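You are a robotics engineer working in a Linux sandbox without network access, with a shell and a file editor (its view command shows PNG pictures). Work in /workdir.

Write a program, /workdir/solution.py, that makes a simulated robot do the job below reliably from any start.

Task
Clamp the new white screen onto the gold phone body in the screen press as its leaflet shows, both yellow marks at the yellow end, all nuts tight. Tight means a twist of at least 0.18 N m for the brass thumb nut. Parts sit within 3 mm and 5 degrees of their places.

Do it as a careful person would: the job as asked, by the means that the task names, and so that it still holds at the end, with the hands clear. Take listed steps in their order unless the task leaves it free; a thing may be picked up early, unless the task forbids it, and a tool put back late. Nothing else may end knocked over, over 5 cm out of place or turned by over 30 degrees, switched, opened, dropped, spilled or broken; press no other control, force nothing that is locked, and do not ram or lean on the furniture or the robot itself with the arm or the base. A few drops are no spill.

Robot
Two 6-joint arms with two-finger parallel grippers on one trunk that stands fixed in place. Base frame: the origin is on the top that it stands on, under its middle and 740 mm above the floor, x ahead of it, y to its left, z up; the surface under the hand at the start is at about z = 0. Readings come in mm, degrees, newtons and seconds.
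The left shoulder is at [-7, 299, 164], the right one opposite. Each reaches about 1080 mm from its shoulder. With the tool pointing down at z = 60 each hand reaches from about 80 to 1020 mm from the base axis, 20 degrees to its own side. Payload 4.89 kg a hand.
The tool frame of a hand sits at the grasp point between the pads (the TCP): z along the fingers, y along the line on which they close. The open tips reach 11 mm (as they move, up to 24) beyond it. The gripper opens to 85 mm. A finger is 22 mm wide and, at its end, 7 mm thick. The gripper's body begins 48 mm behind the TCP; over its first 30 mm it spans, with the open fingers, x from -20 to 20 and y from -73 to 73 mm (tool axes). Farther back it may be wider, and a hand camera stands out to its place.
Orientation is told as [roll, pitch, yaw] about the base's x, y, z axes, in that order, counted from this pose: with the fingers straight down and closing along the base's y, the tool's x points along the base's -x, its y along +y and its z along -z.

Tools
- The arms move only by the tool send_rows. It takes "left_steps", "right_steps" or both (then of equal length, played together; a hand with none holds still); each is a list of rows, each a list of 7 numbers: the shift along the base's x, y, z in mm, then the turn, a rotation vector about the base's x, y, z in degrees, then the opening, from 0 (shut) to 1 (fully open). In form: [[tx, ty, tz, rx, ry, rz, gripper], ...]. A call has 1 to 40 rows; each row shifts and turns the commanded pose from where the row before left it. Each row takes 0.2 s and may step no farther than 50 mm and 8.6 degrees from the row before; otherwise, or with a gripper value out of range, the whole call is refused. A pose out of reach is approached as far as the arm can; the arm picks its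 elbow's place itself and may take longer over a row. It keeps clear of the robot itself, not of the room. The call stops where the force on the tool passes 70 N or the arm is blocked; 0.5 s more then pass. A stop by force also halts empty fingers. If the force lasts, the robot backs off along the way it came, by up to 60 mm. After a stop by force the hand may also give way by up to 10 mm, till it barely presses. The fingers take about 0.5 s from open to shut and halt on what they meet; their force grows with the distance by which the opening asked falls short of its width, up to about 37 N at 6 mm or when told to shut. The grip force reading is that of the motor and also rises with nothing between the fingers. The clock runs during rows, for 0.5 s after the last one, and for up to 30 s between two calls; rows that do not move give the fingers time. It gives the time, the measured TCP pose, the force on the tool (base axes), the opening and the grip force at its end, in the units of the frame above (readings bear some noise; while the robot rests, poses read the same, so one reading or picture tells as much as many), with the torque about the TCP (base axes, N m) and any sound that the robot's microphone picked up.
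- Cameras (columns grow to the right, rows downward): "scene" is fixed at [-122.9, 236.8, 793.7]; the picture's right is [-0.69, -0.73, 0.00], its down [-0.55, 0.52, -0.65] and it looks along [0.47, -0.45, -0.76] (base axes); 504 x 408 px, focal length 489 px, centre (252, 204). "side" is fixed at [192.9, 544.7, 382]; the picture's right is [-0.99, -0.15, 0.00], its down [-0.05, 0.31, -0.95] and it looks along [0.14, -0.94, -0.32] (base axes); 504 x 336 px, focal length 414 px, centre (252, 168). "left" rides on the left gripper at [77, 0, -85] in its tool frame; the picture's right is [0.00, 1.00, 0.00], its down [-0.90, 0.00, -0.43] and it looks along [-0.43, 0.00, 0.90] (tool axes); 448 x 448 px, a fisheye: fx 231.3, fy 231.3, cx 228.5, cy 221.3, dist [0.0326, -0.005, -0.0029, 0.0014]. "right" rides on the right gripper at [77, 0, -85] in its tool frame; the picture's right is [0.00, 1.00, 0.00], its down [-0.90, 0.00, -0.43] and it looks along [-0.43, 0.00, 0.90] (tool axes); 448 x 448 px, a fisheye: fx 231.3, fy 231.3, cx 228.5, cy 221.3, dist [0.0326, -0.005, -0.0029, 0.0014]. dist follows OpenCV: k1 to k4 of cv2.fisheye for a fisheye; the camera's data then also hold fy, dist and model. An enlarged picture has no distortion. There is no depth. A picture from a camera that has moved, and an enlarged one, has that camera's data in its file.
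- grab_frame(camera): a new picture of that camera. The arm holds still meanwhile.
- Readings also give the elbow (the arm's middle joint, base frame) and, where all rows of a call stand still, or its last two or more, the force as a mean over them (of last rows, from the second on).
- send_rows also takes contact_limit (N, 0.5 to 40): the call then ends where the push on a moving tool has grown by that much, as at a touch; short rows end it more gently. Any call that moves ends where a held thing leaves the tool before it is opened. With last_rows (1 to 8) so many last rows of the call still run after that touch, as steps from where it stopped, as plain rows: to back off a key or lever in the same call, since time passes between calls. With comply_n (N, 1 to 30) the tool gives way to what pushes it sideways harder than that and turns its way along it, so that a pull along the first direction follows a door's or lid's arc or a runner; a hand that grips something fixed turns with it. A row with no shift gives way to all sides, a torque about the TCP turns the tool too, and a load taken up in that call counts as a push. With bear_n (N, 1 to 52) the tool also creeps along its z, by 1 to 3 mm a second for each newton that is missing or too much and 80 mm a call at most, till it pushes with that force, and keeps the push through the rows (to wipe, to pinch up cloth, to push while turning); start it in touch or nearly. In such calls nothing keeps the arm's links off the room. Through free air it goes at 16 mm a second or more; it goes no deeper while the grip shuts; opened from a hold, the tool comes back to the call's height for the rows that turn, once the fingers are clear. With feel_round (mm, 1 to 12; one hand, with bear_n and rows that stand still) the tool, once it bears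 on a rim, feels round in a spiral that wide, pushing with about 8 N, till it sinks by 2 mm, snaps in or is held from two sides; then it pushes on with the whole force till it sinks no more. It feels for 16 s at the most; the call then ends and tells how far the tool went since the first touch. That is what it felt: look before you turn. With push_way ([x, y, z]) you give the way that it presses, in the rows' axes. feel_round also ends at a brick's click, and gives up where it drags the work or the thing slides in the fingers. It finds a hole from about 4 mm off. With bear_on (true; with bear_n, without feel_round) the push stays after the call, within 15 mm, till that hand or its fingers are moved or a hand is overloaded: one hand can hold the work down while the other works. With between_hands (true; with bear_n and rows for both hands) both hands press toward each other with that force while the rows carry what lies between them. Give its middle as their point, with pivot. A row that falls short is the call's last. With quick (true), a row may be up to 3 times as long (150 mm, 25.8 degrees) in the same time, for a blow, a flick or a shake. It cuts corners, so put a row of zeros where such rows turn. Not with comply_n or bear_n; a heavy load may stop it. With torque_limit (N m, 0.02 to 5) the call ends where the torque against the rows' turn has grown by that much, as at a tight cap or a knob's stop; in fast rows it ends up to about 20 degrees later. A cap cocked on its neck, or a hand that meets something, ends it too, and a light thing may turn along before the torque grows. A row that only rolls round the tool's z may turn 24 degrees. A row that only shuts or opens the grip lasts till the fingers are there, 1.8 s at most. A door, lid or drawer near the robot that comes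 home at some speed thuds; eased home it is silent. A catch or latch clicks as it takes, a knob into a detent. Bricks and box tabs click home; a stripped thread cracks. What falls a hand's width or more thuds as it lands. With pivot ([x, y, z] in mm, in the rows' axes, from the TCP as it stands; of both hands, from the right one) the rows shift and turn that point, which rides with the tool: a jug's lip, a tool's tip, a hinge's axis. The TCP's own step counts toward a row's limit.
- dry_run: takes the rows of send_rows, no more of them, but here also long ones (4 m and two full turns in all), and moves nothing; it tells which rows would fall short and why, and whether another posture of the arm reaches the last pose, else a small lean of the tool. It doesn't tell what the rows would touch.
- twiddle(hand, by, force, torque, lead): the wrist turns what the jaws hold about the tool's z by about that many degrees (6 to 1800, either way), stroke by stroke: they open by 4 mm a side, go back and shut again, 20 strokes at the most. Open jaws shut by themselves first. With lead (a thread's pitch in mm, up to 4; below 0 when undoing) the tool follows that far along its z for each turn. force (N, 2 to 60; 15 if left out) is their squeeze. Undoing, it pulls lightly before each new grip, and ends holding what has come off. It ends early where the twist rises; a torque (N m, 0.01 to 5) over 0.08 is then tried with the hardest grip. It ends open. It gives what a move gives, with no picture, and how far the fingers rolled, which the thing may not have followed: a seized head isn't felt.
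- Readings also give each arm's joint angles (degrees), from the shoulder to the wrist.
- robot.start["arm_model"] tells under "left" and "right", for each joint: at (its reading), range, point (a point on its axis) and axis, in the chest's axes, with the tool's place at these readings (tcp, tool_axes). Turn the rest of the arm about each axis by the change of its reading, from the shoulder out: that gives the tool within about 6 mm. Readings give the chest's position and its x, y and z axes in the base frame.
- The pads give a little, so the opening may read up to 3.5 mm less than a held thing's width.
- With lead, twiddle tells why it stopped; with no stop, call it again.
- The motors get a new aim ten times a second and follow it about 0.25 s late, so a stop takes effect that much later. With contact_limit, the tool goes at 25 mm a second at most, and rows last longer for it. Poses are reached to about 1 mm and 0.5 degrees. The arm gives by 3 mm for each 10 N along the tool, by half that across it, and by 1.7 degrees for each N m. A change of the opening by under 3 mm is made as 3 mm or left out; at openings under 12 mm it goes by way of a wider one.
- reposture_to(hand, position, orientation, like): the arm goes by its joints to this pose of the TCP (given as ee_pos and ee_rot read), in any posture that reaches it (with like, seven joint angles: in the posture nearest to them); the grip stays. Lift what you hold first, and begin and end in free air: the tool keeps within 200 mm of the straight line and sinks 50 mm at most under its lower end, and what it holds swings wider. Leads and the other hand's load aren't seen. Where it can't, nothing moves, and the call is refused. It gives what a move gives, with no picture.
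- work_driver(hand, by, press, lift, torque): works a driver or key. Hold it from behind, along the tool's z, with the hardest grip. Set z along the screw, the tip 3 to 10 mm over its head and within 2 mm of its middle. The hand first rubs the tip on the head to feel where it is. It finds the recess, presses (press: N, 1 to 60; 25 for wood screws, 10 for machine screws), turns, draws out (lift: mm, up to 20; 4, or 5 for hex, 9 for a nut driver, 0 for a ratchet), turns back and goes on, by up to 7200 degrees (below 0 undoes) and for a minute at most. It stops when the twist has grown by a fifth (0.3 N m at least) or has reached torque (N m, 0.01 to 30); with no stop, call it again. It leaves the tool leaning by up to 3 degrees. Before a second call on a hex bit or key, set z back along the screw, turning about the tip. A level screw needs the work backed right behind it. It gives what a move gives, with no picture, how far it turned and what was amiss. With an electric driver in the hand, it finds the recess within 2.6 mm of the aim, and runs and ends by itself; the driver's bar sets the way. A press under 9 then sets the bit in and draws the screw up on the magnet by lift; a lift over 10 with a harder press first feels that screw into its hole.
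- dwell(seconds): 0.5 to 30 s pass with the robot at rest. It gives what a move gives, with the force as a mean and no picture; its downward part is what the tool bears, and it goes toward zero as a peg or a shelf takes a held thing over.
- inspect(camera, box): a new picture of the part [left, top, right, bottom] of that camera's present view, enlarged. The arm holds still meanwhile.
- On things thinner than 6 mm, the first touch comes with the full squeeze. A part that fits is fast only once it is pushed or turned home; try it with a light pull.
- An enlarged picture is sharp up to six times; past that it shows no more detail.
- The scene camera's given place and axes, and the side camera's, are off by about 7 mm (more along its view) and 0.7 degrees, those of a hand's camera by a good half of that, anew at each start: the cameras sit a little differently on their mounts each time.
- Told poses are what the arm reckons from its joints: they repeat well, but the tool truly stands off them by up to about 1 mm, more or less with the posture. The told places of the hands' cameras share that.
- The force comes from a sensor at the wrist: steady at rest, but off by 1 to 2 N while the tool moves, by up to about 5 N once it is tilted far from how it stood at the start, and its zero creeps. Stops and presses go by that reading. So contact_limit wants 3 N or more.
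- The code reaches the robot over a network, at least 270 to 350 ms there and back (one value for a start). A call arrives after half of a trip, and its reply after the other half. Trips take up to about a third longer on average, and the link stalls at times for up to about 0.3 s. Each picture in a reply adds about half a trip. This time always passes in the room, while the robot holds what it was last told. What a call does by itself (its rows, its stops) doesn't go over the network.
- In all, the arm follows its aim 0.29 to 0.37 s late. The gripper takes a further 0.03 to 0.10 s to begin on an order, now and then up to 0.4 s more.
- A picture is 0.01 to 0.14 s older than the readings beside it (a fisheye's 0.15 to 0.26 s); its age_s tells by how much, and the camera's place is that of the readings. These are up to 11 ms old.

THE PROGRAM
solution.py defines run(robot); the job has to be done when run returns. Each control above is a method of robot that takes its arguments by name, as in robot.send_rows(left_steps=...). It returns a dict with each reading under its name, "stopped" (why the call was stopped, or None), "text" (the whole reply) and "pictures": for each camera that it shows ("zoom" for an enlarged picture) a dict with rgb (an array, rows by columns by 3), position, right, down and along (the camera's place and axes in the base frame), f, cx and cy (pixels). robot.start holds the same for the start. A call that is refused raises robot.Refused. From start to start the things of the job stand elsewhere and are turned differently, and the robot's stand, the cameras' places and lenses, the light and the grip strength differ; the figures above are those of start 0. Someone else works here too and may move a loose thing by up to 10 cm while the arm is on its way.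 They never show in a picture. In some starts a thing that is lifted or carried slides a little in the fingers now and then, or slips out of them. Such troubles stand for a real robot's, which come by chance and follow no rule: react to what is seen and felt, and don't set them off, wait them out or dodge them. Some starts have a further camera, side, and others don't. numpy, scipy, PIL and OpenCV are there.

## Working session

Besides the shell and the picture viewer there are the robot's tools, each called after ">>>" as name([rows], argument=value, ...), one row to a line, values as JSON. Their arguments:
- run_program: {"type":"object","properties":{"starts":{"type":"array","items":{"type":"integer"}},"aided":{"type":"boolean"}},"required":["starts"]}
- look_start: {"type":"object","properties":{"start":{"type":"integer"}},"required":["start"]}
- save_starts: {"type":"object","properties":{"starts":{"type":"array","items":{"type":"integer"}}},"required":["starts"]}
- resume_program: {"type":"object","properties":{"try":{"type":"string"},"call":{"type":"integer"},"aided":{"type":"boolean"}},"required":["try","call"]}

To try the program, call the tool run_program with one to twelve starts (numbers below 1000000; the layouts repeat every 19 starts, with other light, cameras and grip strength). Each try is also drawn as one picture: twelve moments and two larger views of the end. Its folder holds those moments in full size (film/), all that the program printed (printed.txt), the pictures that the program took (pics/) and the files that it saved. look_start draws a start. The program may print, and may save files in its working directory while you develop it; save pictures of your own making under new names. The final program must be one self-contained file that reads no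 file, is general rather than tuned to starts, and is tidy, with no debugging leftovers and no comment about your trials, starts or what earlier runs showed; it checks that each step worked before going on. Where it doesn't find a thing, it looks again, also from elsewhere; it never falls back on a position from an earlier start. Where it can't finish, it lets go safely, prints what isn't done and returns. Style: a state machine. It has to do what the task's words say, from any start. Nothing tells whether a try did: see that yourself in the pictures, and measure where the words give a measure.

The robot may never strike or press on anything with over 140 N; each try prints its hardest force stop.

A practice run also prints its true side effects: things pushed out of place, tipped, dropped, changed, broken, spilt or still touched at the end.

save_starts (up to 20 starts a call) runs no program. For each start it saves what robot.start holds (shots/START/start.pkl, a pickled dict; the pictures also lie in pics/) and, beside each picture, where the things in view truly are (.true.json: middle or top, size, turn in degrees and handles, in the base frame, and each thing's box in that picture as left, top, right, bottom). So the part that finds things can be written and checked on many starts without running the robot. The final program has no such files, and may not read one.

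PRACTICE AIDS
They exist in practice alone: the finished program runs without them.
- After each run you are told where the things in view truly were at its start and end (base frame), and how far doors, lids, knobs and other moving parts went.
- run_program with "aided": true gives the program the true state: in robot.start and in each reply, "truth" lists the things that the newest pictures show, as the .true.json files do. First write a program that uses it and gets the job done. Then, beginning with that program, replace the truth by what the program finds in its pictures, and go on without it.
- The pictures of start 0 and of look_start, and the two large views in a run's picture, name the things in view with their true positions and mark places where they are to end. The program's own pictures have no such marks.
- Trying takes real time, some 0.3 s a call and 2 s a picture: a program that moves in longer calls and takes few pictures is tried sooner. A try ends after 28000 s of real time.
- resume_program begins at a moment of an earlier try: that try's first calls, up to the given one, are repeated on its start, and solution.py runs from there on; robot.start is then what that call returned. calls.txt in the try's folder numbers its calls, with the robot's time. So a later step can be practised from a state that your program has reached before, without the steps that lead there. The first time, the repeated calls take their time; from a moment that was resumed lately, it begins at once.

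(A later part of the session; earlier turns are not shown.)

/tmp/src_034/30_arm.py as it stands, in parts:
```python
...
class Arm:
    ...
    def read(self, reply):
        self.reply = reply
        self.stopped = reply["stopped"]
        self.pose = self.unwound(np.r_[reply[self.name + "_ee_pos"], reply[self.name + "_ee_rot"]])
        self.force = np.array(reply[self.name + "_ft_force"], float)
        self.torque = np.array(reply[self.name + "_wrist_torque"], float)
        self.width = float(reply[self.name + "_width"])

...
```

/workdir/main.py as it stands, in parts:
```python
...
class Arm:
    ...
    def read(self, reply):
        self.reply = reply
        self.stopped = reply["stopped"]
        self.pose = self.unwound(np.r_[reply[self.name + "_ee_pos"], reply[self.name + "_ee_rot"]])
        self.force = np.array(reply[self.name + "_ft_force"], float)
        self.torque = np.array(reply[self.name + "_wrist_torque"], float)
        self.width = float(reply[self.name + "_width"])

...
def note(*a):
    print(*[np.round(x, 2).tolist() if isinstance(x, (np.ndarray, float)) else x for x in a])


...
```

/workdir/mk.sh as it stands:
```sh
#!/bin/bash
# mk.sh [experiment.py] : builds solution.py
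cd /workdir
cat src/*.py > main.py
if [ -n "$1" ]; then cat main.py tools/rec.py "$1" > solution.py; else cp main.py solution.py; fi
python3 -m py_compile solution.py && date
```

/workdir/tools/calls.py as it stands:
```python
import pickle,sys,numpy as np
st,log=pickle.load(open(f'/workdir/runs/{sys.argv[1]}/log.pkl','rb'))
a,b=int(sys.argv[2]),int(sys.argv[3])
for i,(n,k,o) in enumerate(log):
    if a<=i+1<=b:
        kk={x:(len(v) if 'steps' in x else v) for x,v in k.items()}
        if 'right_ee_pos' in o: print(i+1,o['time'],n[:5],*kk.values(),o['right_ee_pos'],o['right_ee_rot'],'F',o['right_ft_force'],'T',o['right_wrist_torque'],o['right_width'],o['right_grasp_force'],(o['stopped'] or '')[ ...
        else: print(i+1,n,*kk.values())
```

>>> run_program(starts=[4,6,7,8,17,18,9,15], aided=true)

```text
start 4: the program ran to its end; ended at 2002 s after 686 calls; force stops 0; side effects: none; picture: runs/035_start4/film.png
truly, at the start (base frame, mm): gold phone body middle [275.0, -165.0, 4.0], turned -101.0 degrees; new white screen middle [236.0, -282.0, 15.0], turned -78.0 degrees; red pressure plate middle [451.0, -220.0, 17.0], turned 0.0 degrees; orange buffer middle [562.0, -446.0, 8.0], turned 157.0 degrees; orange buffer middle [358.0, -239.0, 8.0], turned -28.0 degrees; orange buffer middle [165.0, -400.0, 8.0], turned 152.0 degrees; orange buffer middle [431.0, -445.0, 8.0], turned 159.0 degrees; brass thumb nut middle [367.0, -379.0, 7.0], turned 81.0 degrees; brass thumb nut middle [303.0, -364.0, 7.0], turned 122.0 degrees; brass thumb nut middle [436.0, -344.0, 7.0], turned 68.0 degrees; brass thumb nut middle [479.0, -478.0, 7.0], turned -76.0 degrees; screen press leaflet middle [619.0, -195.0, 133.0], turned -90.0 degrees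; folded orange t-shirt middle [270.0, -712.0, 29.0], turned -89.0 degrees; folded orange t-shirt middle [277.0, -709.0, 9.0], turned -91.0 degrees; rear housing middle [356.0, 220.0, 14.0], turned -90.0 degrees; screen rest middle [236.0, -282.0, 7.0], turned -78.0 degrees
truly, at the end (base frame, mm): gold phone body middle [356.0, -40.0, 18.0], turned -90.0 degrees; new white screen middle [356.0, -40.0, 22.0], turned -90.0 degrees; red pressure plate middle [356.0, -40.0, 40.0], turned 90.0 degrees; orange buffer middle [307.0, 7.0, 40.0], turned -88.0 degrees; orange buffer middle [307.0, -85.0, 40.0], turned -14.0 degrees; orange buffer middle [407.0, -85.0, 40.0], turned 178.0 degrees; orange buffer middle [406.0, 5.0, 40.0], turned -138.0 degrees; brass thumb nut middle [406.0, -86.0, 55.0], turned 82.0 degrees; brass thumb nut middle [306.0, 6.0, 55.0], turned 153.0 degrees; brass thumb nut middle [306.0, -86.0, 55.0], turned 66.0 degrees; brass thumb nut middle [406.0, 6.0, 55.0], turned -47.0 degrees; rear housing middle [356.0, 220.0, 14.0], turned -90.0 degrees; bar phone leaflet middle [620.0, 365.0, 133.0], turned -90.0 degrees; steel inner frame middle [416.0, 345.0, 4.0], turned -90.0 degrees; number keypad middle [416.0, 505.0, 3.0], turned -90.0 degrees; call key strip middle [346.0, 505.0, 3.0], turned -90.0 degrees
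put buffer: the orange buffer is no longer where it was
put buffer: the hand met something on its way down
put buffer: the fingers met something on their way down
The screen is clamped.

start 6: the program ran to its end; ended at 1955 s after 636 calls; force stops 0; side effects: none; picture: runs/035_start6/film.png
truly, at the start (base frame, mm): gold phone body middle [166.0, -231.0, 4.0], turned -143.0 degrees; new white screen middle [226.0, -428.0, 15.0], turned -59.0 degrees; red pressure plate middle [445.0, -410.0, 17.0], turned 3.0 degrees; orange buffer middle [76.0, -611.0, 8.0], turned 44.0 degrees; orange buffer middle [369.0, -528.0, 8.0], turned 139.0 degrees; orange buffer middle [436.0, -674.0, 8.0], turned 11.0 degrees; orange buffer middle [179.0, -680.0, 8.0], turned 156.0 degrees; brass thumb nut middle [251.0, -532.0, 7.0], turned 132.0 degrees; brass thumb nut middle [329.0, -607.0, 7.0], turned 43.0 degrees; brass thumb nut middle [324.0, -552.0, 7.0], turned 27.0 degrees; brass thumb nut middle [371.0, -689.0, 7.0], turned -74.0 degrees; rear housing middle [356.0, 20.0, 14.0], turned -90.0 degrees; folded orange t-shirt middle [270.0, -912.0, 29.0], turned -89.0 degrees; folded orange t-shirt middle [277.0, -909.0, 9.0], turned -91.0 degrees; steel inner frame middle [416.0, 145.0, 4.0], turned -90.0 degrees; new display middle [281.0, 160.0, 3.0], turned -90.0 degrees
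truly, at the end (base frame, mm): gold phone body middle [357.0, -240.0, 18.0], turned -90.0 degrees; new white screen middle [356.0, -240.0, 22.0], turned -90.0 degrees; red pressure plate middle [356.0, -240.0, 40.0], turned 90.0 degrees; orange buffer middle [307.0, -286.0, 40.0], turned 161.0 degrees; orange buffer middle [407.0, -194.0, 40.0], turned -155.0 degrees; orange buffer middle [407.0, -285.0, 40.0], turned 81.0 degrees; orange buffer middle [305.0, -194.0, 40.0], turned -98.0 degrees; brass thumb nut middle [406.0, -286.0, 55.0], turned 146.0 degrees; brass thumb nut middle [406.0, -194.0, 55.0], turned 76.0 degrees; brass thumb nut middle [306.0, -286.0, 55.0], turned 47.0 degrees; brass thumb nut middle [306.0, -194.0, 55.0], turned -47.0 degrees; rear housing middle [356.0, 20.0, 14.0], turned -90.0 degrees; screen rest middle [226.0, -428.0, 7.0], turned -59.0 degrees; number keypad middle [416.0, 305.0, 3.0], turned -90.0 degrees; call key strip middle [346.0, 305.0, 3.0], turned -90.0 degrees; screen press leaflet middle [619.0, -405.0, 133.0], turned -89.0 degrees
lay plate: the right arm did not arrive (stopped in row 4 (right hand): the held thing left the tool; the commanded pose is now the measured one)
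put buffer: the right arm did not arrive (stopped in row 6 (right hand): the held thing left the tool; the commanded pose is now the measured one)
The screen is clamped.

start 7: the program ran to its end; ended at 2229 s after 807 calls; force stops 0; side effects: none; picture: runs/035_start7/film.png
truly, at the start (base frame, mm): gold phone body middle [144.0, -122.0, 4.0], turned -69.0 degrees; new white screen middle [287.0, -222.0, 15.0], turned -94.0 degrees; red pressure plate middle [433.0, -224.0, 17.0], turned 2.0 degrees; orange buffer middle [171.0, -421.0, 8.0], turned 121.0 degrees; orange buffer middle [153.0, -235.0, 8.0], turned -68.0 degrees; orange buffer middle [307.0, -282.0, 8.0], turned -55.0 degrees; orange buffer middle [307.0, -483.0, 8.0], turned -101.0 degrees; brass thumb nut middle [470.0, -343.0, 7.0], turned 88.0 degrees; brass thumb nut middle [235.0, -319.0, 7.0], turned -109.0 degrees; brass thumb nut middle [368.0, -359.0, 7.0], turned 73.0 degrees; brass thumb nut middle [248.0, -376.0, 7.0], turned -147.0 degrees; screen press leaflet middle [619.0, -195.0, 133.0], turned -90.0 degrees; folded orange t-shirt middle [270.0, -712.0, 29.0], turned -89.0 degrees; folded orange t-shirt middle [277.0, -709.0, 9.0], turned -91.0 degrees; screen rest middle [287.0, -222.0, 7.0], turned -94.0 degrees; rear housing middle [356.0, 220.0, 14.0], turned -90.0 degrees
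truly, at the end (base frame, mm): gold phone body middle [356.0, -40.0, 18.0], turned -90.0 degrees; new white screen middle [356.0, -40.0, 22.0], turned -90.0 degrees; red pressure plate middle [356.0, -40.0, 40.0], turned 90.0 degrees; orange buffer middle [307.0, 6.0, 40.0], turned -180.0 degrees; orange buffer middle [407.0, -86.0, 40.0], turned -66.0 degrees; orange buffer middle [307.0, -86.0, 40.0], turned -20.0 degrees; orange buffer middle [406.0, 7.0, 40.0], turned -27.0 degrees; brass thumb nut middle [306.0, -86.0, 55.0], turned 97.0 degrees; brass thumb nut middle [306.0, 6.0, 55.0], turned 112.0 degrees; brass thumb nut middle [406.0, 6.0, 55.0], turned 92.0 degrees; brass thumb nut middle [406.0, -86.0, 55.0], turned -132.0 degrees; rear housing middle [356.0, 220.0, 14.0], turned -90.0 degrees; screen rest middle [287.0, -222.0, 7.0], turned -94.0 degrees; bar phone leaflet middle [620.0, 365.0, 133.0], turned -90.0 degrees; steel inner frame middle [416.0, 345.0, 4.0], turned -90.0 degrees; number keypad middle [416.0, 505.0, 3.0], turned -90.0 degrees
put nut: the brass thumb nut is no longer where it was
put nut: the right arm did not arrive (stopped in row 4 (right hand): the held thing left the tool; the commanded pose is now the measured one)
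put nut: the fingers missed the brass thumb nut
The screen is clamped.

start 8: the program ran to its end; ended at 1912 s after 580 calls; force stops 0; side effects: none; picture: runs/035_start8/film.png
truly, at the start (base frame, mm): gold phone body middle [203.0, -275.0, 4.0], turned 79.0 degrees; new white screen middle [229.0, -363.0, 15.0], turned -92.0 degrees; red pressure plate middle [394.0, -309.0, 17.0], turned 2.0 degrees; orange buffer middle [340.0, -539.0, 8.0], turned -155.0 degrees; orange buffer middle [360.0, -414.0, 8.0], turned -177.0 degrees; orange buffer middle [206.0, -124.0, 8.0], turned 164.0 degrees; orange buffer middle [304.0, -265.0, 8.0], turned -16.0 degrees; brass thumb nut middle [280.0, -452.0, 7.0], turned 131.0 degrees; brass thumb nut middle [216.0, -427.0, 7.0], turned 131.0 degrees; brass thumb nut middle [279.0, -535.0, 7.0], turned -120.0 degrees; brass thumb nut middle [391.0, -501.0, 7.0], turned 16.0 degrees; folded orange t-shirt middle [220.0, -812.0, 29.0], turned -89.0 degrees; folded orange t-shirt middle [227.0, -809.0, 9.0], turned -91.0 degrees; bar phone leaflet middle [570.0, 265.0, 133.0], turned -90.0 degrees; screen press leaflet middle [569.0, -295.0, 133.0], turned -90.0 degrees; rear housing middle [306.0, 120.0, 14.0], turned -90.0 degrees
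truly, at the end (base frame, mm): gold phone body middle [307.0, -140.0, 18.0], turned -90.0 degrees; new white screen middle [306.0, -140.0, 22.0], turned -90.0 degrees; red pressure plate middle [306.0, -140.0, 40.0], turned 90.0 degrees; orange buffer middle [357.0, -93.0, 40.0], turned -81.0 degrees; orange buffer middle [357.0, -185.0, 40.0], turned -133.0 degrees; orange buffer middle [256.0, -94.0, 40.0], turned -150.0 degrees; orange buffer middle [257.0, -186.0, 40.0], turned 8.0 degrees; brass thumb nut middle [256.0, -186.0, 55.0], turned 160.0 degrees; brass thumb nut middle [356.0, -186.0, 55.0], turned 143.0 degrees; brass thumb nut middle [256.0, -94.0, 55.0], turned -41.0 degrees; brass thumb nut middle [356.0, -94.0, 55.0], turned 47.0 degrees; rear housing middle [306.0, 120.0, 14.0], turned -90.0 degrees; bar phone leaflet middle [570.0, 265.0, 133.0], turned -90.0 degrees; number keypad middle [366.0, 405.0, 3.0], turned -90.0 degrees; screen rest middle [229.0, -363.0, 7.0], turned -92.0 degrees; call key strip middle [296.0, 405.0, 3.0], turned -90.0 degrees
The screen is clamped.

start 17: the program ran to its end; ended at 1914 s after 616 calls; force stops 0; side effects: none; picture: runs/035_start17/film.png
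truly, at the start (base frame, mm): gold phone body middle [303.0, -164.0, 4.0], turned -100.0 degrees; new white screen middle [311.0, -273.0, 15.0], turned -101.0 degrees; red pressure plate middle [451.0, -220.0, 17.0], turned 0.0 degrees; orange buffer middle [193.0, -82.0, 8.0], turned 50.0 degrees; orange buffer middle [99.0, -297.0, 8.0], turned -47.0 degrees; orange buffer middle [456.0, -448.0, 8.0], turned 25.0 degrees; orange buffer middle [104.0, -162.0, 8.0], turned 179.0 degrees; brass thumb nut middle [252.0, -357.0, 7.0], turned 179.0 degrees; brass thumb nut middle [226.0, -431.0, 7.0], turned -11.0 degrees; brass thumb nut middle [444.0, -341.0, 7.0], turned -160.0 degrees; brass thumb nut middle [300.0, -456.0, 7.0], turned -166.0 degrees; folded orange t-shirt middle [270.0, -712.0, 29.0], turned -89.0 degrees; screen press leaflet middle [619.0, -195.0, 133.0], turned -90.0 degrees; folded orange t-shirt middle [277.0, -709.0, 9.0], turned -91.0 degrees; screen rest middle [311.0, -273.0, 7.0], turned -101.0 degrees; rear housing middle [356.0, 220.0, 14.0], turned -90.0 degrees
truly, at the end (base frame, mm): gold phone body middle [357.0, -40.0, 18.0], turned -90.0 degrees; new white screen middle [356.0, -40.0, 22.0], turned -90.0 degrees; red pressure plate middle [355.0, -39.0, 40.0], turned 90.0 degrees; orange buffer middle [406.0, -85.0, 40.0], turned 38.0 degrees; orange buffer middle [306.0, 7.0, 40.0], turned -69.0 degrees; orange buffer middle [406.0, 7.0, 40.0], turned 86.0 degrees; orange buffer middle [306.0, -87.0, 40.0], turned 166.0 degrees; brass thumb nut middle [306.0, 6.0, 55.0], turned -165.0 degrees; brass thumb nut middle [306.0, -86.0, 55.0], turned -1.0 degrees; brass thumb nut middle [406.0, -86.0, 55.0], turned -161.0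 degrees; brass thumb nut middle [406.0, 6.0, 55.0], turned -118.0 degrees; rear housing middle [356.0, 220.0, 14.0], turned -90.0 degrees; bar phone leaflet middle [620.0, 365.0, 133.0], turned -90.0 degrees; steel inner frame middle [416.0, 345.0, 4.0], turned -90.0 degrees; number keypad middle [416.0, 505.0, 3.0], turned -90.0 degrees; call key strip middle [346.0, 505.0, 3.0], turned -90.0 degrees
The screen is clamped.

start 18: the program ran to its end; ended at 1852 s after 559 calls; force stops 0; side effects: none; picture: runs/035_start18/film.png
truly, at the start (base frame, mm): gold phone body middle [217.0, -165.0, 4.0], turned 85.0 degrees; new white screen middle [268.0, -282.0, 15.0], turned -76.0 degrees; red pressure plate middle [434.0, -217.0, 17.0], turned 4.0 degrees; orange buffer middle [498.0, -496.0, 8.0], turned -65.0 degrees; orange buffer middle [153.0, -273.0, 8.0], turned 36.0 degrees; orange buffer middle [137.0, -341.0, 8.0], turned -43.0 degrees; orange buffer middle [416.0, -367.0, 8.0], turned -18.0 degrees; brass thumb nut middle [408.0, -417.0, 7.0], turned -86.0 degrees; brass thumb nut middle [368.0, -346.0, 7.0], turned 180.0 degrees; brass thumb nut middle [344.0, -420.0, 7.0], turned 94.0 degrees; brass thumb nut middle [272.0, -419.0, 7.0], turned 169.0 degrees; folded orange t-shirt middle [270.0, -712.0, 29.0], turned -89.0 degrees; screen press leaflet middle [619.0, -195.0, 133.0], turned -90.0 degrees; folded orange t-shirt middle [277.0, -709.0, 9.0], turned -91.0 degrees; rear housing middle [356.0, 220.0, 14.0], turned -90.0 degrees; screen rest middle [268.0, -282.0, 7.0], turned -76.0 degrees
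truly, at the end (base frame, mm): gold phone body middle [356.0, -40.0, 18.0], turned -90.0 degrees; new white screen middle [356.0, -40.0, 22.0], turned -90.0 degrees; red pressure plate middle [356.0, -39.0, 40.0], turned 90.0 degrees; orange buffer middle [406.0, -85.0, 40.0], turned 10.0 degrees; orange buffer middle [307.0, -85.0, 40.0], turned 31.0 degrees; orange buffer middle [306.0, 7.0, 40.0], turned -37.0 degrees; orange buffer middle [406.0, 7.0, 40.0], turned 32.0 degrees; brass thumb nut middle [306.0, -86.0, 55.0], turned -73.0 degrees; brass thumb nut middle [306.0, 6.0, 55.0], turned -168.0 degrees; brass thumb nut middle [406.0, 6.0, 55.0], turned 107.0 degrees; brass thumb nut middle [406.0, -86.0, 55.0], turned -165.0 degrees; rear housing middle [356.0, 220.0, 14.0], turned -90.0 degrees; bar phone leaflet middle [620.0, 365.0, 133.0], turned -90.0 degrees; steel inner frame middle [416.0, 345.0, 4.0], turned -90.0 degrees; number keypad middle [416.0, 505.0, 3.0], turned -90.0 degrees; call key strip middle [346.0, 505.0, 3.0], turned -90.0 degrees
lay body: the gold phone body is no longer where it was
The screen is clamped.

start 9: the program ran to its end; ended at 1882 s after 579 calls; force stops 0; side effects: none; picture: runs/035_start9/film.png
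truly, at the start (base frame, mm): gold phone body middle [249.0, -109.0, 4.0], turned -110.0 degrees; new white screen middle [239.0, -222.0, 15.0], turned -96.0 degrees; red pressure plate middle [395.0, -175.0, 17.0], turned 0.0 degrees; orange buffer middle [127.0, -323.0, 8.0], turned 0.0 degrees; orange buffer middle [210.0, -290.0, 8.0], turned 92.0 degrees; orange buffer middle [174.0, -400.0, 8.0], turned -154.0 degrees; orange buffer middle [58.0, -107.0, 8.0], turned -166.0 degrees; brass thumb nut middle [308.0, -338.0, 7.0], turned 84.0 degrees; brass thumb nut middle [304.0, -427.0, 7.0], turned -97.0 degrees; brass thumb nut middle [374.0, -317.0, 7.0], turned 122.0 degrees; brass thumb nut middle [437.0, -352.0, 7.0], turned 139.0 degrees; screen press leaflet middle [569.0, -145.0, 133.0], turned -90.0 degrees; folded orange t-shirt middle [220.0, -662.0, 29.0], turned -89.0 degrees; folded orange t-shirt middle [227.0, -659.0, 9.0], turned -91.0 degrees; screen rest middle [239.0, -222.0, 7.0], turned -96.0 degrees; rear housing middle [306.0, 270.0, 14.0], turned -90.0 degrees
truly, at the end (base frame, mm): gold phone body middle [307.0, 10.0, 18.0], turned -90.0 degrees; new white screen middle [306.0, 11.0, 22.0], turned -90.0 degrees; red pressure plate middle [306.0, 11.0, 40.0], turned 90.0 degrees; orange buffer middle [257.0, 56.0, 40.0], turned 46.0 degrees; orange buffer middle [356.0, 57.0, 40.0], turned 112.0 degrees; orange buffer middle [356.0, -35.0, 40.0], turned -126.0 degrees; brass thumb nut middle [256.0, -36.0, 55.0], turned 123.0 degrees; brass thumb nut middle [356.0, 56.0, 55.0], turned -56.0 degrees; brass thumb nut middle [356.0, -36.0, 55.0], turned 120.0 degrees; brass thumb nut middle [256.0, 56.0, 55.0], turned 175.0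 degrees; rear housing middle [306.0, 270.0, 14.0], turned -90.0 degrees; bar phone leaflet middle [570.0, 415.0, 133.0], turned -90.0 degrees; steel inner frame middle [366.0, 395.0, 4.0], turned -90.0 degrees; screen rest middle [239.0, -222.0, 7.0], turned -96.0 degrees; number keypad middle [366.0, 555.0, 3.0], turned -90.0 degrees; screen press leaflet middle [569.0, -145.0, 133.0], turned -90.0 degrees
put buffer: the orange buffer is no longer where it was
The screen is clamped.

start 15: the program ran to its end; ended at 1752 s after 573 calls; force stops 0; side effects: none; picture: runs/035_start15/film.png
truly, at the start (base frame, mm): gold phone body middle [275.0, -146.0, 4.0], turned -88.0 degrees; new white screen middle [292.0, -241.0, 15.0], turned -68.0 degrees; red pressure plate middle [447.0, -182.0, 17.0], turned -1.0 degrees; orange buffer middle [181.0, -263.0, 8.0], turned 65.0 degrees; orange buffer middle [488.0, -304.0, 8.0], turned 113.0 degrees; orange buffer middle [118.0, -304.0, 8.0], turned 168.0 degrees; orange buffer middle [189.0, -443.0, 8.0], turned -75.0 degrees; brass thumb nut middle [303.0, -320.0, 7.0], turned 98.0 degrees; brass thumb nut middle [336.0, -448.0, 7.0], turned 10.0 degrees; brass thumb nut middle [413.0, -344.0, 7.0], turned 63.0 degrees; brass thumb nut middle [458.0, -458.0, 7.0], turned 115.0 degrees; folded orange t-shirt middle [270.0, -712.0, 29.0], turned -89.0 degrees; folded orange t-shirt middle [277.0, -709.0, 9.0], turned -91.0 degrees; screen press leaflet middle [619.0, -195.0, 133.0], turned -90.0 degrees; rear housing middle [356.0, 220.0, 14.0], turned -90.0 degrees; screen rest middle [292.0, -241.0, 7.0], turned -68.0 degrees
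truly, at the end (base frame, mm): gold phone body middle [357.0, -40.0, 18.0], turned -90.0 degrees; new white screen middle [356.0, -40.0, 22.0], turned -90.0 degrees; red pressure plate middle [356.0, -40.0, 40.0], turned 90.0 degrees; orange buffer middle [307.0, -86.0, 40.0], turned 55.0 degrees; orange buffer middle [406.0, -85.0, 40.0], turned 152.0 degrees; orange buffer middle [306.0, 5.0, 40.0], turned 159.0 degrees; orange buffer middle [406.0, 6.0, 40.0], turned -25.0 degrees; brass thumb nut middle [306.0, -86.0, 55.0], turned 109.0 degrees; brass thumb nut middle [406.0, 6.0, 55.0], turned 43.0 degrees; brass thumb nut middle [406.0, -86.0, 55.0], turned 64.0 degrees; brass thumb nut middle [306.0, 6.0, 55.0], turned 146.0 degrees; rear housing middle [356.0, 220.0, 14.0], turned -90.0 degrees; screen rest middle [292.0, -241.0, 7.0], turned -68.0 degrees; bar phone leaflet middle [620.0, 365.0, 133.0], turned -90.0 degrees; number keypad middle [416.0, 505.0, 3.0], turned -90.0 degrees; steel inner frame middle [416.0, 345.0, 4.0], turned -90.0 degrees
lay plate: the red pressure plate is no longer where it was
The screen is clamped.
```

```bash
cd /workdir && grep -n -B3 -A12 "put buffer:" runs/035_start4/notes.txt | cut -c1-220 | head -90; echo ------; grep -n -B4 -A14 "put nut: the fingers missed" runs/035_start7/notes.txt | cut -c1-220
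```

```text
31-recognise orange buffer True [0.87, 0.87] [358.53, -238.37, 2.54, 0.0, 0.0, 145.0]
32-recognise orange buffer False [0.95, 0.95] [358.64, -238.4, -3.46, 0.0, 0.0, 25.0]
33-  look orange buffer False [0.0, 0.0, 0.0, 0.0, 0.0, 0.0] 0.0
34:put buffer: the orange buffer is no longer where it was
35-== put_buffer call 153 t 290.8
36-  look orange buffer False [6.64, -2.24, -2.09, -14.23, -17.01, 0.0] 0.44
37-  look orange buffer False [-3.18, -7.02, 6.74, -27.38, 7.76, 0.0] 0.3
38-  look orange buffer False [3.12, -11.14, 15.43, -25.59, 13.74, -0.0] 0.42
39-seen nut:0.91@367,-379 bufferL:0.90@432,-445 bufferL:0.89@373,-171 nut:0.89@479,-478 nut:0.88@303,-361 nut:0.87@436,-344 bufferL:0.84@165,-400 bufferL:0.84@564,-446 nut:0.69@374,-175 nut:0.69@432,-445 nut:0.69@561,-44
40-recognise orange buffer False [0.95, 0.95] [431.53, -445.29, -4.16, 0.0, 0.0, 165.0]
41-  measured [431.43, -445.08, 0.04, 0.0, 0.0, 165.0] 1.0 1.0
42-recognise orange buffer True [0.88, 0.88] [431.38, -445.25, 2.97, 0.0, 0.0, -75.0]
43-recognise orange buffer False [0.95, 0.95] [431.53, -445.29, -4.16, 0.0, 0.0, 165.0]
44-  look orange buffer False [0.11, -0.04, -0.17, -0.06, 0.16, 0.0] 1.0
45-  take orange buffer [431.3, -445.2, 26.9, -0.5, 0.0, -29.9] [-0.02, 0.18, -0.2, 0.5, 0.0, -0.1] w 15.6 26.2 [-0.1, 0.0, 0.1]
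46-  look orange buffer False [0.66, 0.48, 0.32, 0.01, -0.37, -0.0] 0.98
--
80-  measured [562.37, -445.47, 0.99, 0.0, 0.0, 155.0] 1.0 1.0
81-recognise orange buffer True [0.84, 0.84] [562.88, -445.45, 0.0, 0.0, 0.0, -25.0]
82-recognise orange buffer False [0.78, 0.77] [561.32, -445.49, 0.0, 0.0, 0.0, 155.0]
83:put buffer: the hand met something on its way down
84-== put_buffer call 304 t 580.6
85-  look orange buffer False [4.11, -6.09, 2.01, -25.45, -14.1, 0.0] 0.3
86-  look orange buffer False [2.42, 8.38, 18.05, 28.65, -25.93, 0.0] 0.32
87-  look orange buffer False [4.15, 1.76, 8.43, 21.05, -25.2, -0.0] 0.33
88-seen nut:0.90@436,-343 nut:0.88@367,-378 nut:0.87@479,-477 bufferL:0.87@562,-445 nut:0.85@304,-364 bufferL:0.70@413,-23 bufferL:0.68@413,-62 nut:0.68@561,-449
89-recognise orange buffer False [0.78, 0.77] [562.72, -445.58, -3.55, 0.0, 0.0, 165.0]
90-  measured [562.54, -445.58, 1.27, 0.0, 0.0, 165.0] 1.0 1.0
91-recognise orange buffer True [0.84, 0.84] [562.79, -445.52, -0.0, 0.0, 0.0, -15.0]
92-recognise orange buffer False [0.78, 0.77] [562.72, -445.58, -3.55, 0.0, 0.0, 165.0]
93-  look orange buffer False [0.09, -0.04, -0.05, 0.19, -0.06, 0.0] 1.0
94:put buffer: the fingers met something on their way down
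95-== put_buffer call 331 t 639.7
96-  look orange buffer False [-5.4, -13.55, 23.57, -29.93, -15.23, -0.0] 0.38
97-  look orange buffer False [-1.95, -9.37, 19.76, -38.48, -10.18, 0.0] 0.32
98-  look orange buffer False [-0.11, 6.52, -4.61, 21.85, -16.67, -0.0] 0.36
99-seen nut:0.89@479,-478 nut:0.89@436,-342 bufferL:0.88@562,-446 nut:0.86@367,-380 nut:0.85@305,-362 nut:0.67@562,-446 bufferL:0.67@421,-26 bufferL:0.66@421,-62
100-recognise orange buffer False [0.78, 0.77] [562.9, -445.13, -2.83, 0.0, 0.0, 35.0]
101-  measured [563.13, -445.31, 0.47, 0.0, 0.0, 35.0] 1.0 1.0
102-recognise orange buffer True [0.84, 0.84] [563.56, -445.11, 0.0, 0.0, 0.0, -25.0]
103-recognise orange buffer False [0.78, 0.77] [562.9, -445.13, -2.83, 0.0, 0.0, 35.0]
104-  look orange buffer False [-0.58, 0.7, 0.3, -0.05, -0.19, -0.0] 1.0
105-  take orange buffer [562.3, -444.9, 26.7, 0.0, 0.0, -70.0] [-0.1, -0.18, 0.0, 0.0, 0.0, -0.0] w 15.9 27.1 [0.3, -0.7, 0.1]
106-  look orange buffer False [0.01, 0.66, 0.58, 0.61, -0.19, -0.0] 1.0
------
163-recognise brass thumb nut False [0.77, 0.72] [315.69, -250.23, 2.55, 0.0, 0.0, 80.0]
164-  look brass thumb nut False [5.09, 7.11, 16.91, -2.47, -40.31, -0.0] 0.63
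165-  look brass thumb nut True [3.63, -4.97, -4.94, -9.74, -1.74, -0.0] 0.55
166-  take brass thumb nut [307.2, -253.7, 40.2, 0.0, 0.0, 20.0] [0.13, -0.22, -0.23, 0.0, 0.0, 0.0] w 17.3 2.0 [0.4, 0.1, 2.5]
167:put nut: the fingers missed the brass thumb nut
168-== put_nut call 523 t 1409.9
169-  look brass thumb nut False [-6.39, -16.6, 16.02, -28.97, 5.38, -0.0] 0.29
170-  look brass thumb nut False [5.87, -4.49, -8.64, -19.5, -26.73, 0.0] 0.32
171-  look brass thumb nut False [-13.62, 27.78, -105.0, 0.78, -3.76, 0.0] 0.43
172-seen nutL:0.85@319,-249 nutL:0.80@420,-31 nutL:0.67@431,-58
173-recognise brass thumb nut False [0.74, 0.7] [317.79, -250.19, -0.83, 0.0, 0.0, 88.0]
174-  measured [318.45, -250.15, -4.44, 0.0, 0.0, 88.0] 0.47 0.54
175-recognise brass thumb nut True [0.68, 0.71] [319.03, -247.96, -16.91, 0.0, 0.0, 98.0]
176-recognise brass thumb nut False [0.74, 0.7] [317.79, -250.19, -0.83, 0.0, 0.0, 88.0]
177-rearrange brass thumb nut False False 23.36
178-  take brass thumb nut [317.0, -250.8, 26.9, -0.2, -8.0, 88.1] [0.79, 0.46, -0.2, 0.2, 0.0, -0.1] w 24.1 21.0 [0.4, 0.2, 1.5]
179-  staged [-0.18, -0.85, 0.0, 0.0, 0.0, 0.2]
180-recognise brass thumb nut False [0.97, 0.97] [380.54, -296.15, -3.19, 0.0, 0.0, -8.0]
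181-  measured [380.66, -296.27, -1.23, 0.0, 0.0, -8.0] 1.0 1.0
```

View /workdir/runs/035_start9/film.png

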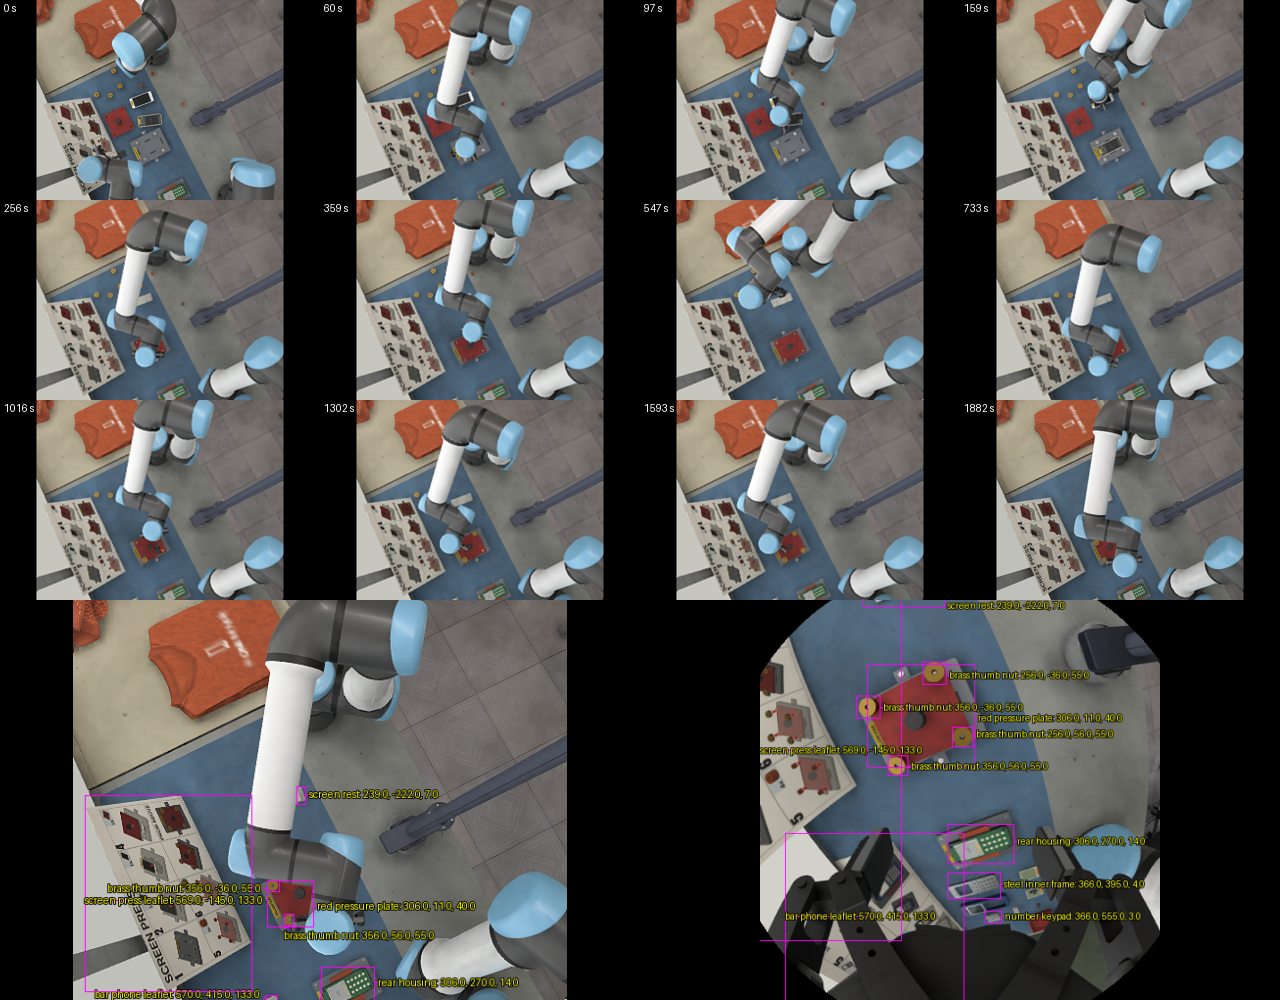

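```bash
cd /workdir && python3 tools/calls.py 035_start4 296 304 | cut -c1-230; python3 tools/calls.py 035_start4 322 331 | cut -c1-230; ls runs/035_start4/pics | sed -n '1,400p' | grep -n -E "^(29|30|32|33)" | head -30
```

```text
296 inspect right [217, 185, 291, 259]
297 568.6 send_ 4 [479.4, -396.5, 309.8] [0.1, 5.5, 3.2] F [-0.4, -0.8, 0.4] T [0.12, -0.1, 0.0] 85.2 0.1  
298 inspect right [159, 185, 233, 259]
299 dry_run 11
300 572.6 send_ 8 [563.0, -445.0, 115.0] [0.0, 0.1, -24.9] F [-0.3, -0.9, 0.0] T [0.11, -0.05, 0.01] 26.1 0.0  
301 575.1 send_ 12 7.0 [562.0, -445.6, 86.0] [0.1, 0.1, -24.9] F [-0.5, -0.7, -0.3] T [0.09, -0.08, 0.0] 26.4 0.0 stopped in row 8 (right hand): the force on the tool changed by as muc 
302 576.9 send_ 4 [562.1, -445.7, 86.1] [0.0, 0.1, -24.9] F [-0.2, -0.8, -0.2] T [0.1, -0.04, 0.01] 26.4 0.0  
303 579.0 send_ 5 [562.0, -445.8, 86.0] [0.1, 0.1, -24.9] F [-0.6, -1.3, -0.5] T [0.14, -0.07, -0.01] 36.0 0.0  
304 580.6 send_ 3 [562.1, -445.8, 115.0] [0.0, 0.1, -24.9] F [-0.3, -0.3, -0.8] T [0.04, -0.06, 0.0] 36.3 0.1  
322 inspect right [160, 184, 234, 258]
323 dry_run 11
324 625.6 send_ 8 [563.8, -446.6, 114.2] [0.0, -0.2, 15.1] F [0.1, -1.0, -0.3] T [0.12, 0.01, 0.01] 26.1 0.1  
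325 628.9 send_ 12 7.0 [563.4, -446.9, 61.5] [0.0, -0.2, 15.1] F [0.3, -1.3, -0.4] T [0.18, 0.02, 0.02] 26.1 0.1  
326 inspect right [183, 192, 267, 276]
327 630.8 send_ 2 [563.5, -447.0, 61.6] [0.0, -0.2, 15.1] F [0.4, -1.1, -0.2] T [0.13, 0.03, 0.01] 26.1 0.0  
328 633.7 send_ 9 7.0 [563.5, -447.0, 33.1] [0.1, -0.3, 15.2] F [-1.1, -2.0, 0.5] T [0.21, -0.04, 0.07] 26.1 0.1 stopped in row 9 (right hand): the force on the tool changed by as muc 
329 635.4 send_ 4 [563.5, -447.0, 33.1] [0.1, -0.3, 15.2] F [-1.1, -1.7, 0.4] T [0.17, -0.04, 0.07] 26.1 0.0  
330 637.4 send_ 5 [563.6, -447.2, 33.1] [0.1, -0.4, 15.2] F [-0.2, -1.3, 0.4] T [0.17, -0.03, 0.01] 35.7 0.1  
331 639.7 send_ 7 [562.9, -446.9, 115.2] [0.1, -0.4, 15.2] F [0.0, -1.0, -0.8] T [0.13, 0.0, 0.0] 35.7 0.2  
111:306_zoom.json
112:306_zoom.png
113:308_zoom.json
114:308_zoom.png
117:332_zoom.json
118:332_zoom.png
119:339_zoom.json
120:339_zoom.png
```

```bash
cd /workdir && cat > tools/strip.py <<'EOF'
"""main.py without the notes -> solution.py; lists long lines and names that are used only once"""
import ast,re,collections
src=open('/workdir/main.py').read()
src=re.sub(r'def note\(\*a\):\n.*\n\n\n','',src)
src=''.join(l for l in src.splitlines(True) if not l.lstrip().startswith('note('))
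src=re.sub(r'\n{4,}','\n\n\n',src)
src=re.sub(r'(?<=\S)\n\n(?=# -{20})','\n\n\n',src)
open('/workdir/solution.py','w').write(src)
tree=ast.parse(src)
print('lines',src.count('\n'),'long',[i+1 for i,l in enumerate(src.split('\n')) if len(l)>120])
use=collections.Counter(); made=set()
for n in ast.walk(tree):
    if isinstance(n,ast.Name): (use.update([n.id]) if isinstance(n.ctx,ast.Load) else made.add(n.id))
    elif isinstance(n,ast.Attribute): (use.update([n.attr]) if isinstance(n.ctx,ast.Load) else made.add(n.attr))
    elif isinstance(n,(ast.FunctionDef,ast.ClassDef)): made.add(n.name)
    elif isinstance(n,ast.arg): made.add(n.arg)
    elif isinstance(n,ast.alias): made.add(n.asname or n.name)
print('unused',sorted(m for m in made if not use[m]))
for f in ast.walk(tree):
    if isinstance(f,ast.FunctionDef):
        st={n.id for n in ast.walk(f) if isinstance(n,ast.Name) and isinstance(n.ctx,ast.Store)}|{a.arg for a in f.args.args}
        ld={n.id for n in ast.walk(f) if isinstance(n,ast.Name) and isinstance(n.ctx,ast.Load)}
        if st-ld-{'_','self'}: print('local unused',f.name,st-ld-{'_','self'})
EOF
sed -i 's/else cp main.py solution.py; fi/else python3 tools\/strip.py; fi/' mk.sh && ./mk.sh && grep -n -E "note\b|print\(|open\(|#" solution.py | cut -c1-150
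```

```text
lines 1451 long []
unused ['_', '__init__', '__post_init__', 'force']
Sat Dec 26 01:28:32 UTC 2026
16:# ---------------------------------------------------------------- geometry
69:# ---------------------------------------------------------------- the things of the job
124:    face: float                 # height of what the camera sees
125:    paint: tuple = ()           # outlines and their colours
127:    glossy: Shape = None        # where the colour depends on the light
128:    symmetry: float = 360.0     # the least turn after which it looks the same; 0 if it is round
129:    rests_at: float = 0.0       # height at which it is laid out
130:    blocks: tuple = ()          # outlines and heights of what stands in a hand's way
131:    width: float = 0.0          # what the fingers hold
132:    waist: float = 0.0          # height of the middle of that
133:    tips: float = 2.5           # how high the fingertips stay
134:    holds: tuple = (0.0,)       # how far off its middle it may be held
135:    grip_turn: float = 15.0     # the turn from one way of holding it to the next
136:    upright: "Kind" = None      # the part that this is another stance of
137:    tipped: "Kind" = None       # what a quarter turn makes of a thing that has fallen over
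234:# ---------------------------------------------------------------- arms
243:NEAREST_HAND = (26.0, 46.0), (113.0, 137.0)     # heights, and how near to its own column the hand may be there
244:ROOM_AHEAD = (100.0, 260.0), (430.0, 575.0)     # heights, and how far ahead the wrist may be there
456:# ---------------------------------------------------------------- pictures
513:# ---------------------------------------------------------------- finding and measuring
731:# ---------------------------------------------------------------- choosing grips
894:# ---------------------------------------------------------------- looking and handling
1287:# ---------------------------------------------------------------- the state machine
1313:                print(f"{step}: {trouble}")
1317:                    print(f"Not done: {step}, and the steps after it.")
1396:            print("The screen is clamped.")
1398:            print("The nuts are tight, but one of them does not seem to sit on its buffer.")
1438:            print(f"recover: {trouble}")
```

```bash
cd /workdir && python3 - <<'EOF'
p='src/30_arm.py'; s=open(p).read()
for l in ('        self.reply = reply','        self.force = np.array(reply[self.name + "_ft_force"], float)','        self.torque = np.array(reply[self.name + "_wrist_torque"], float)'):
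    assert l+'\n' in s; s=s.replace(l+'\n',l+'  # dev\n')
open(p,'w').write(s)
p='tools/strip.py'; s=open(p).read()
s=s.replace("if not l.lstrip().startswith('note('))","if not l.lstrip().startswith('note(') and not l.endswith('# dev\\n'))")
open(p,'w').write(s)
EOF
./mk.sh && grep -n -E "\.reply|\.force|\.torque|# dev" solution.py; sed -n 1,20p solution.py; md5sum solution.py
```

```text
lines 1448 long []
unused ['_', '__init__', '__post_init__']
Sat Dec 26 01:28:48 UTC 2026
"""Clamps the screen onto the phone body in the screen press.

The leaflet's order is: body, screen, pressure plate, four buffers, four thumb nuts.
Lengths are in mm, angles in degrees, forces in N. A pose is the vector
[x, y, z, roll, pitch, yaw]; a frame is a 4 x 4 matrix.
"""
import itertools
from dataclasses import dataclass, replace

import cv2
import numpy as np
from scipy.optimize import least_squares
from scipy.spatial.transform import Rotation


# ---------------------------------------------------------------- geometry

UP = np.array([0.0, 0.0, 1.0, 0.0, 0.0, 0.0])


604df4abf0eb254ed4f0b4202451dc94  solution.py
```

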